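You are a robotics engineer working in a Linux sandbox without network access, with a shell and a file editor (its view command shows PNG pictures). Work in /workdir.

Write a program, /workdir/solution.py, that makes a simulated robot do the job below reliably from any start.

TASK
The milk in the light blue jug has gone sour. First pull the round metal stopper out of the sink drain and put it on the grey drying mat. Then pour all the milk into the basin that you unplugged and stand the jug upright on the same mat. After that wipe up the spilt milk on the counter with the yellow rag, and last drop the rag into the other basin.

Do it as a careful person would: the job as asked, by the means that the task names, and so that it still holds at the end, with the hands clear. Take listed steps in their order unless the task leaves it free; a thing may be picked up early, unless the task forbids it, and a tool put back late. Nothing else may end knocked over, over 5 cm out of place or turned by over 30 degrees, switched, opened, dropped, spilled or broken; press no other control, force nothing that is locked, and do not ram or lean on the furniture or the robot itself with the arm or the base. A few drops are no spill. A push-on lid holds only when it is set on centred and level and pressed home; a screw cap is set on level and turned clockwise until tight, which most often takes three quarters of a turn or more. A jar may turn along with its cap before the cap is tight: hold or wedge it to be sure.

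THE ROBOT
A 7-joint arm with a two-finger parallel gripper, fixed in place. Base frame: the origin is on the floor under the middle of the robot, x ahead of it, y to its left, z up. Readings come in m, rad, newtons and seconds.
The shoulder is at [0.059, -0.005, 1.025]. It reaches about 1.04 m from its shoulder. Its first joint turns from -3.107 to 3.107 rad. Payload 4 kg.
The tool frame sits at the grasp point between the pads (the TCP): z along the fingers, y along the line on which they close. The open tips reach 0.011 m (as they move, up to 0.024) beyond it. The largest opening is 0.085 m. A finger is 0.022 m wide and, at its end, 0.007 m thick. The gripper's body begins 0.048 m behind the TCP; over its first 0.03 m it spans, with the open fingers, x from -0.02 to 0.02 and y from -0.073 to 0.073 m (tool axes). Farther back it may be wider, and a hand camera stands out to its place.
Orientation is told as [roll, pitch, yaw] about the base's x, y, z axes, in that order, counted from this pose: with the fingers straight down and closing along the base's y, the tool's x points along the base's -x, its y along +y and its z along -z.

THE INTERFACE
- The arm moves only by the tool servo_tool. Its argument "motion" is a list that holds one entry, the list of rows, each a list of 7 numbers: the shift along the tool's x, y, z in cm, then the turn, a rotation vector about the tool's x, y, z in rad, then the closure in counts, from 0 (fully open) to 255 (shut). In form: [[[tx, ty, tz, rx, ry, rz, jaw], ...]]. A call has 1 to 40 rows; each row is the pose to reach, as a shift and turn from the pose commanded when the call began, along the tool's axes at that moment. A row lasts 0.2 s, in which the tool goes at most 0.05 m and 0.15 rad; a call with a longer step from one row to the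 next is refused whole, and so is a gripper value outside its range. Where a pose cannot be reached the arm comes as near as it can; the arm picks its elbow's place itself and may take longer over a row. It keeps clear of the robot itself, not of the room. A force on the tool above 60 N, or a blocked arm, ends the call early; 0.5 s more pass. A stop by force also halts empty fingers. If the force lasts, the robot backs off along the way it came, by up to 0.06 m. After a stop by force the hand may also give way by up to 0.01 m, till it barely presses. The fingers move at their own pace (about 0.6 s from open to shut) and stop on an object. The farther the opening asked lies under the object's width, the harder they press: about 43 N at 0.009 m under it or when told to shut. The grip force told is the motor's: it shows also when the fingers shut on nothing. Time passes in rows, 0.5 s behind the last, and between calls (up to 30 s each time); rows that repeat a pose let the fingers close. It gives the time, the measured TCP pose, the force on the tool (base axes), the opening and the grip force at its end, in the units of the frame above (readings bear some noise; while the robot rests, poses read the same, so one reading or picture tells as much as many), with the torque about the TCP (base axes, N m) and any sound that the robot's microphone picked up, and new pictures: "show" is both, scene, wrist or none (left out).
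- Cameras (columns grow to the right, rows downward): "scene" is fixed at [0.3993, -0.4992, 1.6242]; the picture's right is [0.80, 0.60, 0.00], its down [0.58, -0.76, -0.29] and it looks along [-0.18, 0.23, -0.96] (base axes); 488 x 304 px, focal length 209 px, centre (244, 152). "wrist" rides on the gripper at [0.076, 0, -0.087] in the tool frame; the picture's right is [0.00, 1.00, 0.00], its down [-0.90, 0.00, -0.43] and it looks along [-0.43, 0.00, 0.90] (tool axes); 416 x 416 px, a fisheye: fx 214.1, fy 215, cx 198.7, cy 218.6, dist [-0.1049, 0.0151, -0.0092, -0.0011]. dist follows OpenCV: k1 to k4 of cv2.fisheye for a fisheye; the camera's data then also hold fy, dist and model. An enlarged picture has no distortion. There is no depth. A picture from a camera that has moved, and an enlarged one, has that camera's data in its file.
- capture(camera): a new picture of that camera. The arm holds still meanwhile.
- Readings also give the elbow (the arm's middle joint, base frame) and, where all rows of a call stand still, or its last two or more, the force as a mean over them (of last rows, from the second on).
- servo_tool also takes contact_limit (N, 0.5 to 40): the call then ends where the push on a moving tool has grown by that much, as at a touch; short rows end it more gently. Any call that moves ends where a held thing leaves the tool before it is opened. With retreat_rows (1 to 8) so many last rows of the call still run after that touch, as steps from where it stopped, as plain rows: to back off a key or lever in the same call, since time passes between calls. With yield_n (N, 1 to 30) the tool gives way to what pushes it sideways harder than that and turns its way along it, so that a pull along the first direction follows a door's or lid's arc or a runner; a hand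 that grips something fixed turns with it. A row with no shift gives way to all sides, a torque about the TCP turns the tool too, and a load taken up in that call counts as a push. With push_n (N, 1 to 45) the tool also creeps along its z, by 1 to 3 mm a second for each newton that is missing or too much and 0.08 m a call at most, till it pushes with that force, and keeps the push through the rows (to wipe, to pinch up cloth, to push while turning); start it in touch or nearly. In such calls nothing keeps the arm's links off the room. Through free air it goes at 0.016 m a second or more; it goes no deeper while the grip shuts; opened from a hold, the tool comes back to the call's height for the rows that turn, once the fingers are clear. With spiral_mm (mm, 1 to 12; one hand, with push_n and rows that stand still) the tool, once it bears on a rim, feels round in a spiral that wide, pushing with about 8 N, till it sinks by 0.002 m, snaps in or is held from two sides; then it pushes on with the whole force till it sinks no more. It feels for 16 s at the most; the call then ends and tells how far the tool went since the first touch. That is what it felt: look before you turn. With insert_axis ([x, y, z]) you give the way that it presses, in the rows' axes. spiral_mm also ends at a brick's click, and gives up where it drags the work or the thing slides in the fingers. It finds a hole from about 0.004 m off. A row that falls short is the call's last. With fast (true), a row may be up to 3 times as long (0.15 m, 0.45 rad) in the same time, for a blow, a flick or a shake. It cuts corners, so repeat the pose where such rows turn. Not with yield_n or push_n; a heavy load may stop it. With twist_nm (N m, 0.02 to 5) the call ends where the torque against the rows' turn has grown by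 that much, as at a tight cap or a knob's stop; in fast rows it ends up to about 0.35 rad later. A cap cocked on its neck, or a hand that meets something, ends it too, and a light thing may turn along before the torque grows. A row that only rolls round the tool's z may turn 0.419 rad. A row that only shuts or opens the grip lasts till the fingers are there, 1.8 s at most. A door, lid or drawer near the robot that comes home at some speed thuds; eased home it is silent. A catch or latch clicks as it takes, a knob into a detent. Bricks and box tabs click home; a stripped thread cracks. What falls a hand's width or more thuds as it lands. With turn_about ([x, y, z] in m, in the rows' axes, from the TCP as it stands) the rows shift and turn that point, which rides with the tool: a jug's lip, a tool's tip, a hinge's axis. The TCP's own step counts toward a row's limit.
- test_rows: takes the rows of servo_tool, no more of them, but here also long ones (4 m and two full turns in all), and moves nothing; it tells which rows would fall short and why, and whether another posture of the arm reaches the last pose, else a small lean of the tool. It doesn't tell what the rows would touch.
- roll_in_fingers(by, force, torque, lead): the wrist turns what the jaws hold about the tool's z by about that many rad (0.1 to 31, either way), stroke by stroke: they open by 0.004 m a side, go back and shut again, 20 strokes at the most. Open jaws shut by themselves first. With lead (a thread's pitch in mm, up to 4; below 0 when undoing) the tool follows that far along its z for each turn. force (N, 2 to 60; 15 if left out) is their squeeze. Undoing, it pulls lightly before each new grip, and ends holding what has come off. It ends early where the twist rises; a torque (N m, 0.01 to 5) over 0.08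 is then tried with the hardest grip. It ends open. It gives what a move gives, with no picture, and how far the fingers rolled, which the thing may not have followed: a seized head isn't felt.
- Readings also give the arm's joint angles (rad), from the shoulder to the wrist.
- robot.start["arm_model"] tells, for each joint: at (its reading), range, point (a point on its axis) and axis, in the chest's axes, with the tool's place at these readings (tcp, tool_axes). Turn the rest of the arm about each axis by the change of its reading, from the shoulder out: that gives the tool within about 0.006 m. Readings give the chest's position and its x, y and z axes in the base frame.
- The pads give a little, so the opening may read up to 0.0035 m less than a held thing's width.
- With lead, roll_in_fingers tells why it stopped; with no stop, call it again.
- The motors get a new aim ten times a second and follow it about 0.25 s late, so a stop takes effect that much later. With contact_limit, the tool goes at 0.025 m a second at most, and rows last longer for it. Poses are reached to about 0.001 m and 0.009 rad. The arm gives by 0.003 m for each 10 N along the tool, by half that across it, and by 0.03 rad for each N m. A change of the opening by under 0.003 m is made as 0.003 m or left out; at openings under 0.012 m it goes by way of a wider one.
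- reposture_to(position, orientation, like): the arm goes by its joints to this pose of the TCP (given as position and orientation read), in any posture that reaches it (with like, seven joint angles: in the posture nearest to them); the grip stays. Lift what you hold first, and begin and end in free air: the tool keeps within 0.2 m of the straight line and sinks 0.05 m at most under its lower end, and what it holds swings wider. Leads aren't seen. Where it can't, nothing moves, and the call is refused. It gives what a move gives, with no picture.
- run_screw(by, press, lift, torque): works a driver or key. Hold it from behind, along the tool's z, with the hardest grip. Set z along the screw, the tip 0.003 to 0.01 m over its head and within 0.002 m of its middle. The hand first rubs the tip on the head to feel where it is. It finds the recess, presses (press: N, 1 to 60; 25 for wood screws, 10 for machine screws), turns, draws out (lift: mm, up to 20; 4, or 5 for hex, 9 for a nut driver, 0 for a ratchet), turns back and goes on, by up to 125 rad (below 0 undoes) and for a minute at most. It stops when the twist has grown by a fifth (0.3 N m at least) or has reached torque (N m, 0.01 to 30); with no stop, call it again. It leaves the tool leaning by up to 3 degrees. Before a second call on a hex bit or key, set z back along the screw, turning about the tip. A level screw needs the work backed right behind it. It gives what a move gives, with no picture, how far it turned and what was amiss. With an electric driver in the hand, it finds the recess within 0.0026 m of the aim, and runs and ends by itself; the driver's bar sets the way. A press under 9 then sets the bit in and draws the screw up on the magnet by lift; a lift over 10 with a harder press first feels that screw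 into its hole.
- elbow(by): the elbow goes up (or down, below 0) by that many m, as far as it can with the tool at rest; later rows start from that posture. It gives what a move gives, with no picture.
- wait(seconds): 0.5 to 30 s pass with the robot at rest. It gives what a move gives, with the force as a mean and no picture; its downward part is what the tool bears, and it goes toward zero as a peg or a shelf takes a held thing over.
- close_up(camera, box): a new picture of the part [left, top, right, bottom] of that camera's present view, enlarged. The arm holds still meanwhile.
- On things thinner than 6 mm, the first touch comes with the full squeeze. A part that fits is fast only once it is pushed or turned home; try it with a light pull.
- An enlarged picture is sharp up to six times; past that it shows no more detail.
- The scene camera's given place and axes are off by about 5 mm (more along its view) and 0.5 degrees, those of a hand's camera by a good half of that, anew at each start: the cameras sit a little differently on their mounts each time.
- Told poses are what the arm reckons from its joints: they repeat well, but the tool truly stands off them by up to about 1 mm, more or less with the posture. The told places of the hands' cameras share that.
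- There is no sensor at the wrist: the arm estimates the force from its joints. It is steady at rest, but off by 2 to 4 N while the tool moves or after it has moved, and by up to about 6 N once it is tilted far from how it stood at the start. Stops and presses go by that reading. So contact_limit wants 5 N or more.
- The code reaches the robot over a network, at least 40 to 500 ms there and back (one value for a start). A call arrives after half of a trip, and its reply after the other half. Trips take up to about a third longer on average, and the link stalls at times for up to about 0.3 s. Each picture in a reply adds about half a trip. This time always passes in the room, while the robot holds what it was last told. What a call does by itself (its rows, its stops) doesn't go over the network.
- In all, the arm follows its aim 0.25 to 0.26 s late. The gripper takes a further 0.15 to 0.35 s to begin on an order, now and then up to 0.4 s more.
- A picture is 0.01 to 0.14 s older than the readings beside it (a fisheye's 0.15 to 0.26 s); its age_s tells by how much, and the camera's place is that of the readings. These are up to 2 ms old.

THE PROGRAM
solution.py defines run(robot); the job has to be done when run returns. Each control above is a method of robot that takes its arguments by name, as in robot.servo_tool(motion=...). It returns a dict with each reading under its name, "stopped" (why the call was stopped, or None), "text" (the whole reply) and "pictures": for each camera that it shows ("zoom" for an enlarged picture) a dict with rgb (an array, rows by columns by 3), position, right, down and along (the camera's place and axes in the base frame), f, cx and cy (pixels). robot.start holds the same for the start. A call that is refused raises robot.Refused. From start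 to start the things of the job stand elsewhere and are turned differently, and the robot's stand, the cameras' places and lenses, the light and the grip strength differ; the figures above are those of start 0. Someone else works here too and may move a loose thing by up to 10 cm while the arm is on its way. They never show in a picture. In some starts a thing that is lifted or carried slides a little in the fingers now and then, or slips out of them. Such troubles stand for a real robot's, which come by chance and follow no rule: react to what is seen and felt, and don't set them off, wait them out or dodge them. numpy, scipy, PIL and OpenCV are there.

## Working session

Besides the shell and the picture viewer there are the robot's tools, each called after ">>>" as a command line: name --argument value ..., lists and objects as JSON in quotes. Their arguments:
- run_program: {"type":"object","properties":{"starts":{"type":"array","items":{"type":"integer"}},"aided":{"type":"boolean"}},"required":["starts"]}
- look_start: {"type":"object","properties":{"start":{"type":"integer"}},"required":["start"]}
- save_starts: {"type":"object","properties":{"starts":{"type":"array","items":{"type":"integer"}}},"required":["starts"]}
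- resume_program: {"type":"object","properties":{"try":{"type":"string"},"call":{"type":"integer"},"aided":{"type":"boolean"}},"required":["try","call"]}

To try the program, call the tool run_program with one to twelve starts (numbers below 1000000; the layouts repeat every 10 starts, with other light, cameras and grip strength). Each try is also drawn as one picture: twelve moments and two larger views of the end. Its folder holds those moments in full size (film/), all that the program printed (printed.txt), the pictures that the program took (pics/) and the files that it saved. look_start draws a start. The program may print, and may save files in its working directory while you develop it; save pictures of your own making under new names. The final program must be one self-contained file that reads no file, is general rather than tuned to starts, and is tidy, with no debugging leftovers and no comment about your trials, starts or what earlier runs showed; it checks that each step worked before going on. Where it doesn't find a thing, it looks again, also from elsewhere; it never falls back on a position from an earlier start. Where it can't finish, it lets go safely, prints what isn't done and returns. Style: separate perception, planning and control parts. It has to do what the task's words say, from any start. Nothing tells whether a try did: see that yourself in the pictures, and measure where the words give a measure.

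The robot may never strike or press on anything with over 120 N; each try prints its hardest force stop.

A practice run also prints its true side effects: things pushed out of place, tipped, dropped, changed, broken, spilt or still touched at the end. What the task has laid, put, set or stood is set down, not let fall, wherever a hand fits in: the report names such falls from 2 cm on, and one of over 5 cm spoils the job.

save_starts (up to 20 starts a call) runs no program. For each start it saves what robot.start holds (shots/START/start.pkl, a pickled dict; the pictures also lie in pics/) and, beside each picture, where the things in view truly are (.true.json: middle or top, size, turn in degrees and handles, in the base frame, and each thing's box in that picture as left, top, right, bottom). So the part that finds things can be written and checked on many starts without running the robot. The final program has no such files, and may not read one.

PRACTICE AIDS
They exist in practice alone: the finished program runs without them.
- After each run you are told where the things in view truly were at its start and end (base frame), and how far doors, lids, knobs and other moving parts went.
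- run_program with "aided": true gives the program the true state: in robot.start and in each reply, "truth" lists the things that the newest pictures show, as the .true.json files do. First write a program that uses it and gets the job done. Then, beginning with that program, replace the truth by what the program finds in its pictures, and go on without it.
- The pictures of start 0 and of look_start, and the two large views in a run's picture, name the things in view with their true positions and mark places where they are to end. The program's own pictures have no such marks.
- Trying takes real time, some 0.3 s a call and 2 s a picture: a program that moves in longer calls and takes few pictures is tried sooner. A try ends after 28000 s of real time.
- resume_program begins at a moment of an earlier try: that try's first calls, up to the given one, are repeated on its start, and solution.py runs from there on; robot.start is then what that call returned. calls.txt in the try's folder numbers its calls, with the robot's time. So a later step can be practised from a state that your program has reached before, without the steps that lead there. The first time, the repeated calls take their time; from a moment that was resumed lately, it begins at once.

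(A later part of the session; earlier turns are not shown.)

View /workdir/v/a.png

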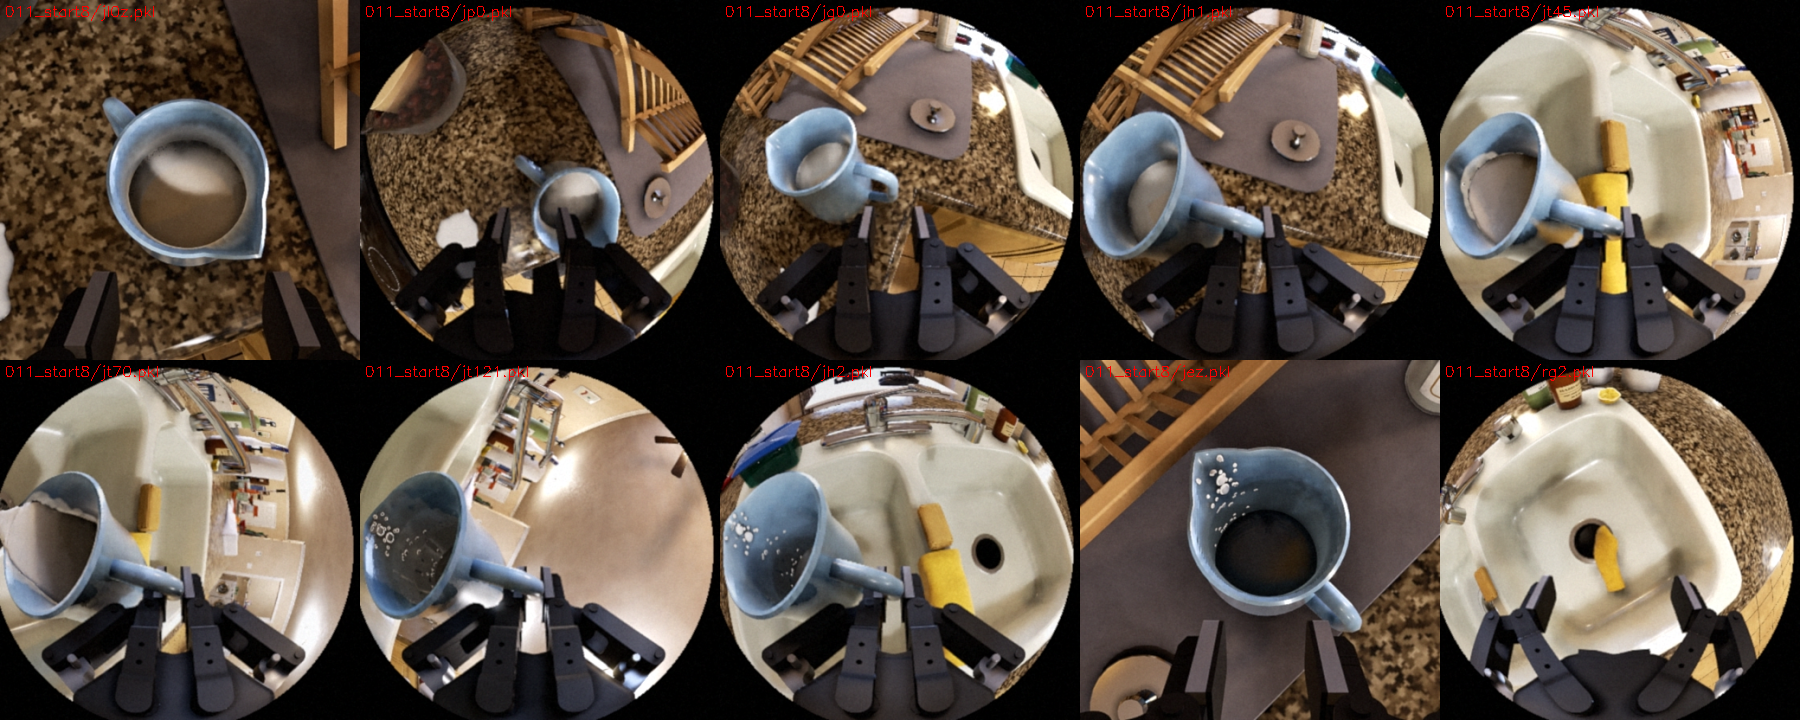

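```bash
cd /workdir && ls && cat dev/lib0.py && cat dev/e9.py && cat dev/mont.py dev/lg.sh && ls runs && nproc && free -g
```

```text
dev
log.txt
pics
runs
shots
solution.py
start0
v
import math, json, pickle
import numpy as np, cv2
from scipy.spatial.transform import Rotation as Rot
R0=np.diag([-1.,1.,-1.])
def rpy2R(o): return Rot.from_euler('xyz',o).as_matrix()@R0
def R2rpy(R): return Rot.from_matrix(R@R0.T).as_euler('xyz')
def Rz(a): return Rot.from_rotvec([0,0,a]).as_matrix()
def unit(v): v=np.asarray(v,float); return v/np.linalg.norm(v)
def frame(z,x):
    z=unit(z); x=np.asarray(x,float); x=unit(x-z*(x@z)); return np.c_[x,np.cross(z,x),z]
class Arm:
    def __init__(s,robot):
        s.r=robot; s.jaw=0; s.take(robot.start); s.n=0
    def take(s,d):
        s.last=d
        if 'position' in d:
            s.p=np.array(d['position']); s.R=rpy2R(d['orientation']); s.q=np.array(d['joint angles'])
        return d
    def rows(s,poses,step=0.04,turn=0.13):
        out=[]; p,R=s.p,s.R
        for (p1,R1) in poses:
            p1=np.asarray(p1,float)
            rv=Rot.from_matrix(R.T@R1).as_rotvec()
            n=max(1,int(math.ceil(max(np.linalg.norm(p1-p)/step,np.linalg.norm(rv)/turn))))
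            for i in range(1,n+1):
                out.append((p+(p1-p)*i/n,R@Rot.from_rotvec(rv*i/n).as_matrix()))
            p,R=p1,R1
        return out
    def rel(s,rows):
        return [[*(100*s.R.T@(p-s.p)),*Rot.from_matrix(s.R.T@R).as_rotvec(),s.jaw] for p,R in rows]
    def path(s,poses,step=0.04,turn=0.13,**kw):
        rows=s.rows(poses,step,turn)
        while rows:
            part,rows=rows[:40],rows[40:]
            m=[[float(x) for x in r] for r in s.rel(part)]
            d=s.take(s.r.servo_tool(motion=[m],**kw))
            if d['stopped']: print('STOP',d['stopped'][:50]); break
        return d
    def go(s,p,R=None,**kw):
        d=s.path([(p,s.R if R is None else R)],**kw)
        e=np.linalg.norm(s.p-p)
        if e>0.005: print('short',round(e,4))
        return d
    def grip(s,jaw):
        s.jaw=jaw
        return s.take(s.r.servo_tool(motion=[[[0,0,0,0,0,0,jaw]]]))
    def shot(s,cam,name=None):
        d=s.r.capture(camera=cam); p=d['pictures'][cam]
        if name: pickle.dump(dict(pic=p,p=s.p,R=s.R,q=s.q,truth=d.get('truth')),open(name+'.pkl','wb'))
        return p
    def zoom(s,cam,box,name=None):
        d=s.r.close_up(camera=cam,box=[int(b) for b in box]); p=d['pictures']['zoom']
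        if name: pickle.dump(dict(pic=p,p=s.p,R=s.R,q=s.q,truth=d.get('truth')),open(name+'.pkl','wb'))
        return p
def project(pic,P):
    P=np.atleast_2d(P)-pic['position']
    x,y,z=P@pic['right'],P@pic['down'],P@pic['along']
    if pic.get('model')=='fisheye':
        r=np.hypot(x,y)+1e-12; th=np.arctan2(r,z); k=pic['dist']
        td=th*(1+k[0]*th**2+k[1]*th**4+k[2]*th**6+k[3]*th**8)
        return np.c_[pic['cx']+pic['f']*td*x/r,pic['cy']+pic['fy']*td*y/r]
    return np.c_[pic['cx']+pic['f']*x/z,pic['cy']+pic.get('fy',pic['f'])*y/z]
def box_at(pic,P,h):
    u,v=project(pic,P)[0]; H,W=pic['rgb'].shape[:2]
    u=min(max(u,h),W-h); v=min(max(v,h),H-h)
    return [u-h,v-h,u+h,v+h]
def truth(d,name):
    t=d['truth']
    if isinstance(t,dict): t=t.get('things',t)
    for x in t:
        if x['name']==name: return x
def skew(a): return np.array([[0,-a[2],a[1]],[a[2],0,-a[0]],[-a[1],a[0],0]])
class Kin:
    def __init__(s,start):
        m=start['arm_model']; o=np.array(start['chest position']); C=np.array(start['chest axes']).T
        s.at=np.array(m['at']); s.lim=np.array(m['range'])
        s.pt=np.array(m['point'])@C.T+o; s.ax=np.array([unit(C@a) for a in m['axis']])
        s.tcp=C@m['tcp']+o; s.T=C@np.array(m['tool_axes']).T
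        s.K=[skew(a) for a in s.ax]; s.K2=[k@k for k in s.K]
    def fk(s,q):
        R=np.eye(3); t=np.zeros(3); pts=[]; axs=[]
        for i in range(7):
            pts.append(R@s.pt[i]+t); axs.append(R@s.ax[i])
            d=q[i]-s.at[i]; Ri=np.eye(3)+math.sin(d)*s.K[i]+(1-math.cos(d))*s.K2[i]
            t=t+R@(s.pt[i]-Ri@s.pt[i]); R=R@Ri
        return R@s.tcp+t,R@s.T,np.array(pts),np.array(axs)
    def ik(s,p,R,q0,it=60,rest=None):
        q=np.array(q0,float)
        for i in range(it):
            p1,R1,pts,axs=s.fk(q)
            e=np.r_[p-p1,0.3*Rot.from_matrix(R@R1.T).as_rotvec()]
            J=np.r_[np.cross(axs,p1-pts).T,0.3*axs.T]
            Ji=J.T@np.linalg.inv(J@J.T+1e-4*np.eye(6))
            dq=Ji@e
            if i<it-15:
                mid=s.lim.mean(1); half=(s.lim[:,1]-s.lim[:,0])/2; u=(q-mid)/half
                g=-0.3*u**7; g[2]-=0.1*q[2]
                dq+=(np.eye(7)-Ji@J)@g
            dq*=min(1,0.3/(abs(dq).max()+1e-9))
            q=np.clip(q+dq,s.lim[:,0]+0.02,s.lim[:,1]-0.02)
        return q,np.linalg.norm(e)
def tool(az,beta,roll=0.):
    z=np.array([math.cos(az)*math.cos(beta),math.sin(az)*math.cos(beta),-math.sin(beta)])
    x=np.array([math.cos(az)*math.sin(beta),math.sin(az)*math.sin(beta),math.cos(beta)])
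    return frame(z,x)@Rz(roll)
def spin_to(a,R,p=None):
    'camera-outward by rolling j7 towards 0'
    d=-a.q[6]
    return d
SH=np.array([0.06,0.,0.])
NEUT=tool(0,math.pi/2)
def cyl(p,R):
    az=math.atan2(p[1],p[0]-SH[0])
    return np.r_[az,math.hypot(p[1],p[0]-SH[0]),p[2],Rot.from_matrix(Rz(-az)@R@NEUT.T).as_rotvec()]
def uncyl(c):
    return SH+[c[1]*math.cos(c[0]),c[1]*math.sin(c[0]),c[2]],Rz(c[0])@Rot.from_rotvec(c[3:]).as_matrix()@NEUT
def swing(a,p,R,step=0.04,turn=0.13,**kw):
    c0,c1=cyl(a.p,a.R),cyl(np.asarray(p,float),R)
    n=int(max(abs(c1[0]-c0[0])*max(c0[1],c1[1])/step*1.1+abs(c1[1]-c0[1])/step+abs(c1[2]-c0[2])/step,(np.linalg.norm(c1[3:]-c0[3:])+abs(c1[0]-c0[0]))/turn*1.1))+1
    d=a.path([uncyl(c0+(c1-c0)*i/n) for i in range(1,n+1)],step=step,turn=turn,**kw)
    if np.linalg.norm(a.p-p)>0.006: print('short',np.linalg.norm(a.p-p).round(4),a.q.round(2))
    return d
def azim(p): return math.atan2(p[1],p[0]-SH[0])
def hor(a): return np.array([math.cos(a),math.sin(a),0.])
UP=np.array([0,0,1.])
def info(a,tag):
    d=a.last
    extra=[l for l in d['text'].split('\n') if not any(l.startswith(k) for k in ('clock','position','orientation','force','wrist_torque','width','grasp_force','joint','elbow','chest'))]
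    print(tag,'t',d['clock'],'p',d['position'],'F',d['force'],'T',d['wrist_torque'],'w',d['width'],'g',d['grasp_force'],'q',np.round(a.q,2).tolist(),extra or '')
def home(a):
    j7=a.q[6]
    a.path([(a.p,a.R@Rz(j7*k/4)) for k in range(1,5)],turn=0.38)

import builtins
_log=open('log.txt','w')
def print(*a,**k): builtins.print(*a,file=_log,flush=True)
def rays(pic,uv):
    uv=np.atleast_2d(uv).astype(float)
    x=(uv[:,0]-pic['cx'])/pic['f']; y=(uv[:,1]-pic['cy'])/pic.get('fy',pic['f'])
    if pic.get('model')=='fisheye':
        td=np.hypot(x,y)+1e-12; k=pic['dist']; T=np.linspace(0,1.45,400)
        th=np.interp(td,T*(1+k[0]*T**2+k[1]*T**4+k[2]*T**6+k[3]*T**8),T)
        x,y,z=np.sin(th)*x/td,np.sin(th)*y/td,np.cos(th)
    else: z=np.ones_like(x)
    d=np.outer(x,pic['right'])+np.outer(y,pic['down'])+np.outer(z,pic['along'])
    return d/np.linalg.norm(d,axis=1,keepdims=True)
def onplane(pic,uv,z):
    d=rays(pic,uv); return pic['position']+d*((z-pic['position'][2])/d[:,2])[:,None]
def ortho(pic,c,half,z,res=0.001):
    g=np.arange(-half,half,res); X,Y=np.meshgrid(c[0]+g,c[1]-g)
    uv=project(pic,np.c_[X.ravel(),Y.ravel(),np.full(X.size,z)]).astype(np.float32).reshape(*X.shape,2)-0.5
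    return cv2.remap(pic['rgb'],uv[...,0],uv[...,1],cv2.INTER_LINEAR),X,Y
def ready(a,K,az):
    p=SH+hor(az)*0.36+UP*1.15; R=tool(az,1.3)
    q,e=K.ik(p,R,[az,0.4,0,1.4,0,1.0,0])
    a.take(a.r.reposture_to(position=[float(x) for x in p],orientation=[float(x) for x in R2rpy(R)],like=[float(x) for x in q]))
D=math.radians
def wrap(a): return (a+math.pi)%(2*math.pi)-math.pi
def ang(v): return math.atan2(v[1],v[0])
def margin(K,poses):
    q=np.array([azim(poses[0][0]),0.5,0,1.4,0,1.0,0]); m=9
    for p,R in poses:
        q,e=K.ik(p,R,q,it=30)
        if e>0.002: return -1
        m=min(m,np.minimum(q-K.lim[:,0],K.lim[:,1]-q).min(),q[3]-0.25,abs(q[5])-0.15)
    return m
def tr(robot,name,tag=''):
    for cam in ('wrist','scene'):
        t=truth(robot.capture(camera=cam),name)
        if t: 
            print('   T',tag,name,t['centre'],'yaw',t.get('yaw'),'tilt',t.get('tilt'),t.get('foot_top_z')); return t
    print('   T',tag,name,'not seen')
def jugpose(J):
    hy=D(J['yaw']); ax=np.array(J['centre'])-0.011*hor(hy); ax[2]=0.915; return ax,hy
def look(a,P,name,h=70):
    w=a.shot('wrist',name); a.zoom('wrist',box_at(w,P,h),name+'z')
    return pickle.load(open(name+'.pkl','rb'))
def run(robot):
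    a=Arm(robot); s=robot.start; K=Kin(s)
    ready(a,K,azim(a.p)); seen={}
    azs=[-60,-20,20,60,90]
    if azim(a.p)>0: azs=azs[::-1]
    for az in azs:
        swing(a,SH+hor(D(az))*0.42+UP*1.2,tool(D(az),D(52))); a.shot('wrist',f'sv{az}')
        for t in pickle.load(open(f'sv{az}.pkl','rb'))['truth']: seen[t['name']]=t
    st=np.array(seen['sink stopper']['centre']); mat=seen['drying mat']; ky=D(seen['washing-up sink']['yaw']); KR=Rz(ky)
    corner=np.array(mat['centre'])+KR@[-0.235,-0.225,0]
    # stopper
    R=tool(azim(st),D(68)); top=st*[1,1,0]
    swing(a,top+UP*1.02,R); look(a,st,'st0',35)
    a.go(top+UP*0.85); look(a,st,'st1',60); a.jaw=110
    a.go(top+UP*0.81); look(a,st,'st2',80)
    a.go(top+UP*0.765-0.012*R[:,2]*[1,1,0],step=0.01,contact_limit=8); a.grip(255); info(a,'grip')
    a.go(a.p+UP*0.03,step=0.01); a.go(a.p*[1,1,0]+UP*1.02); info(a,'up'); tr(robot,'sink stopper')
    spot=corner+KR@[0.07,0.07,0]
    swing(a,spot*[1,1,0]+UP*1.02,tool(azim(spot),D(68))); info(a,'over'); tr(robot,'sink stopper')
    a.go(spot+UP*0.06); a.go(spot+UP*0.025,step=0.004,contact_limit=6); info(a,'set')
    a.grip(110); a.go(a.p+UP*0.12); look(a,spot,'st3'); tr(robot,'sink stopper')
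    # jug
    ax,hy=jugpose(seen['milk jug'])
    for n in range(5):
        az=azim(ax); swing(a,a.p*[1,1,0]+UP*max(a.p[2],1.12),a.R)
        swing(a,ax-hor(az)*0.07+UP*0.21,tool(az,D(58))); d=look(a,ax+UP*0.08,f'jl{n}',80)
        ax,hy=jugpose(truth(d,'milk jug')); az=azim(ax); print('jug',ax.round(3),round(math.degrees(hy)))
        err=wrap(az-D(155)-hy)
        if abs(err)<D(25): break
        free=ang(-hor(az)-hor(ky)); best=None
        for f in (1,0.66,0.5,0.33):
            for dw in [k*x for k in (1,-1) for x in (40,60,80,100,120,135)]:
                wa=hy+D(dw); turn=err*f
                off=max(abs(wrap(wa+turn*u-free)) for u in (0,0.5,1))
                if off>D(78): continue
                for lean in (0,15,30,45):
                    P=[(ax+0.041*hor(wa+turn*u)+UP*0.106,tool(wa+turn*u-D(90),D(90-lean))) for u in (0,0.5,1)]
                    m=margin(K,[(P[0][0]+UP*0.04,P[0][1])]+P)
                    if m>0.05:
                        c=lean/45+off/2-min(m,0.3)*3
                        if best is None or c<best[0]: best=(c,wa,turn,lean,m)
                        break
            if best: break
        print('turn',np.degrees([err,best[1]-ky,best[2]]).round(),best[3:]); c,wa,turn,lean,m=best
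        P=[(ax+0.041*hor(wa+turn*u)+UP*0.106,tool(wa+turn*u-D(90),D(90-lean))) for u in np.linspace(0,1,int(abs(turn)/0.08)+2)]
        a.jaw=150; swing(a,P[0][0]+UP*0.06,P[0][1]); d=look(a,ax+UP*0.1,f'jp{n}',110)
        ax2,hy2=jugpose(truth(d,'milk jug'))
        if np.linalg.norm(ax2-ax)>0.004: print('MOVED',ax2-ax); ax=ax2; continue
        a.go(P[0][0],step=0.01,contact_limit=8); a.grip(255); info(a,'pinch')
        a.path(P[1:]); info(a,'turned'); a.grip(150); a.go(a.p+UP*0.07,step=0.02)
    for n in range(3):
        R=tool(hy+D(105),D(45)); g=ax+0.073*hor(hy)+UP*0.064; a.jaw=175; pre=g-0.07*R[:,2]
        swing(a,pre+UP*0.06,R); a.go(pre); d=look(a,ax+UP*0.06,f'jg{n}',120); info(a,'pre')
        ax2,hy2=jugpose(truth(d,'milk jug'))
        if np.linalg.norm(ax2-ax)<0.004: break
        print('MOVED',ax2-ax); ax,hy=ax2,hy2; a.go(pre+UP*0.08)
    a.go(g,step=0.01,contact_limit=8); a.grip(255); info(a,'loop'); a.shot('wrist','jh0')
    a.go(g+UP*0.055,step=0.008); info(a,'lift'); a.shot('wrist','jh1'); tr(robot,'milk jug')
    Gp=Rz(-hy)@(g-ax); GR=Rz(-hy)@R; lip=np.array([-0.058,0,0.118])
    def pose(lp,hyaw,tilt):
        Rj=Rz(hyaw)@Rot.from_rotvec([0,-tilt,0]).as_matrix(); return lp+Rj@(Gp-lip),Rj@GR
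    hp=azim(st)-D(25)-D(105); L=top+0.0*hor(hp)
    def pp(t): return pose(L+UP*np.interp(t,[0,15,55,120],[1.088,1.04,0.925,0.915]),hp,D(t))
    swing(a,*pp(0),step=0.025,turn=0.08); info(a,'basin'); tr(robot,'milk jug'); t0=0
    for t1 in (45,70,95,120):
        a.path([pp(t) for t in np.linspace(t0,t1,int((t1-t0)/(3 if t0==0 else 1.5))+1)[1:]]); t0=t1
        info(a,'tilt%d'%t1); a.shot('wrist',f'jt{t1}')
    tr(robot,'milk jug'); a.zoom('scene',box_at(s['pictures']['scene'],L+UP*0.9,70),'jts')
    a.take(robot.wait(seconds=4)); a.shot('wrist','jt121')
    a.path([pp(t) for t in np.linspace(120,0,25)[1:]]); info(a,'back'); a.shot('wrist','jh2'); tr(robot,'milk jug')
    spot=corner+KR@[0.22,0.085,0.002]; hq=azim(spot)-D(30)-D(105)
    R=Rz(hq)@GR; p=spot+Rz(hq)@Gp
    swing(a,p+UP*0.055,R,step=0.03); a.go(p+UP*0.015); a.go(p-UP*0.012,step=0.004,contact_limit=6); info(a,'set'); tr(robot,'milk jug')
    a.go(a.p+UP*0.001); a.grip(175); a.go(a.p-0.07*a.R[:,2],step=0.015); a.go(a.p+UP*0.09); info(a,'off')
    swing(a,spot-hor(azim(spot))*0.07+UP*0.21,tool(azim(spot),D(58))); look(a,spot+UP*0.06,'je',80); tr(robot,'milk jug')
    # rag
    sp=st+KR@[-0.525,0.5,0]; sp[2]=0.915; az=azim(sp)
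    swing(a,sp-hor(az)*0.10+UP*0.2,tool(az,D(58))); look(a,sp,'sp0',80)
    rag=np.array(seen['yellow rag']['centre']); a.jaw=0
    swing(a,rag*[1,1,0]+UP*1.08,tool(ky,D(78))); d=look(a,rag,'rg0',80); print(truth(d,'yellow rag')['centre'])
    a.go(rag*[1,1,0]+UP*0.932,step=0.02,contact_limit=10); a.grip(255); info(a,'raggrip')
    a.go(a.p+UP*0.035,step=0.004); a.go(a.p+UP*0.1); info(a,'ragup'); a.shot('wrist','rg1')
    R=tool(az,D(75)); swing(a,sp+UP*0.15,R); info(a,'ragover'); a.go(sp+UP*0.05); a.go(sp+UP*0.02,step=0.005,contact_limit=6); z=a.p[2]; info(a,'dab')
    a.take(robot.wait(seconds=2))
    for k in range(3):
        P=[sp+Rz(az)@[y,x,0] for i,x in enumerate(np.linspace(-0.06,0.06,7)*(-1)**k) for y in ((-0.03,0.03) if i%2 else (0.03,-0.03))]
        if k: swing(a,P[0]+UP*0.12,R); a.go(P[0]+UP*0.05); a.go(P[0]+UP*0.02,step=0.005,contact_limit=6); z=a.p[2]
        a.path([(p*[1,1,0]+UP*z,R) for p in P],step=0.02,push_n=5); info(a,'wiped')
        a.go(a.p+UP*0.12); swing(a,sp-hor(az)*0.18+UP*0.2,tool(az,D(58))); look(a,sp,f'sp{k+1}',70)
    o=np.array(seen['disposer sink']['centre'])*[1,1,0]+KR@[-0.07,-0.02,0]
    swing(a,o+UP*1.08,tool(azim(o),D(65))); info(a,'other'); a.go(o+UP*0.85); a.grip(0); a.go(o+UP*1.08); look(a,o+UP*0.76,'rg2'); tr(robot,'yellow rag')
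import sys,cv2,numpy as np,pickle
def load(f):
    if f.endswith('.pkl'): return pickle.load(open(f,'rb'))['pic']['rgb'][:,:,::-1].copy()
    return cv2.imread(f)
def mont(files,out,cols=3,h=560):
    ims=[]
    for f in files:
        im=load(f) if isinstance(f,str) else f
        s=h/im.shape[0]; im=cv2.resize(im,None,fx=s,fy=s,interpolation=cv2.INTER_CUBIC if s>1 else cv2.INTER_AREA)
        if isinstance(f,str): cv2.putText(im,'/'.join(f.split('/')[1:])[-34:],(4,16),0,0.5,(0,0,255),1)
        ims.append(im[:h])
    rows=[np.hstack(ims[i:i+cols]) for i in range(0,len(ims),cols)]
    W=max(r.shape[1] for r in rows)
    cv2.imwrite(out,np.vstack([np.pad(r,((0,0),(0,W-r.shape[1]),(0,0))) for r in rows]))
if __name__=='__main__':
    mont(sys.argv[4:],sys.argv[1],int(sys.argv[2]),int(sys.argv[3]))
#!/bin/bash
sed -E 's/ T \[[^]]*\] w/ w/; s/ t [0-9.]+ p/ p/; s/\["stopped.*//; s/\[.mean force.*//' "$1/log.txt" | grep -v '^STOP'
002_start1
003_start1
004_start3
005_start7
006_start17
006_start4
006_start7
007_start4
007_start7
008_start1
009_start1
010_start18
010_start5
011_start4
011_start8
2
               total        used        free      shared  buff/cache   available
Mem:               3           0           3           0           0           3
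Swap:              0           0           0
```

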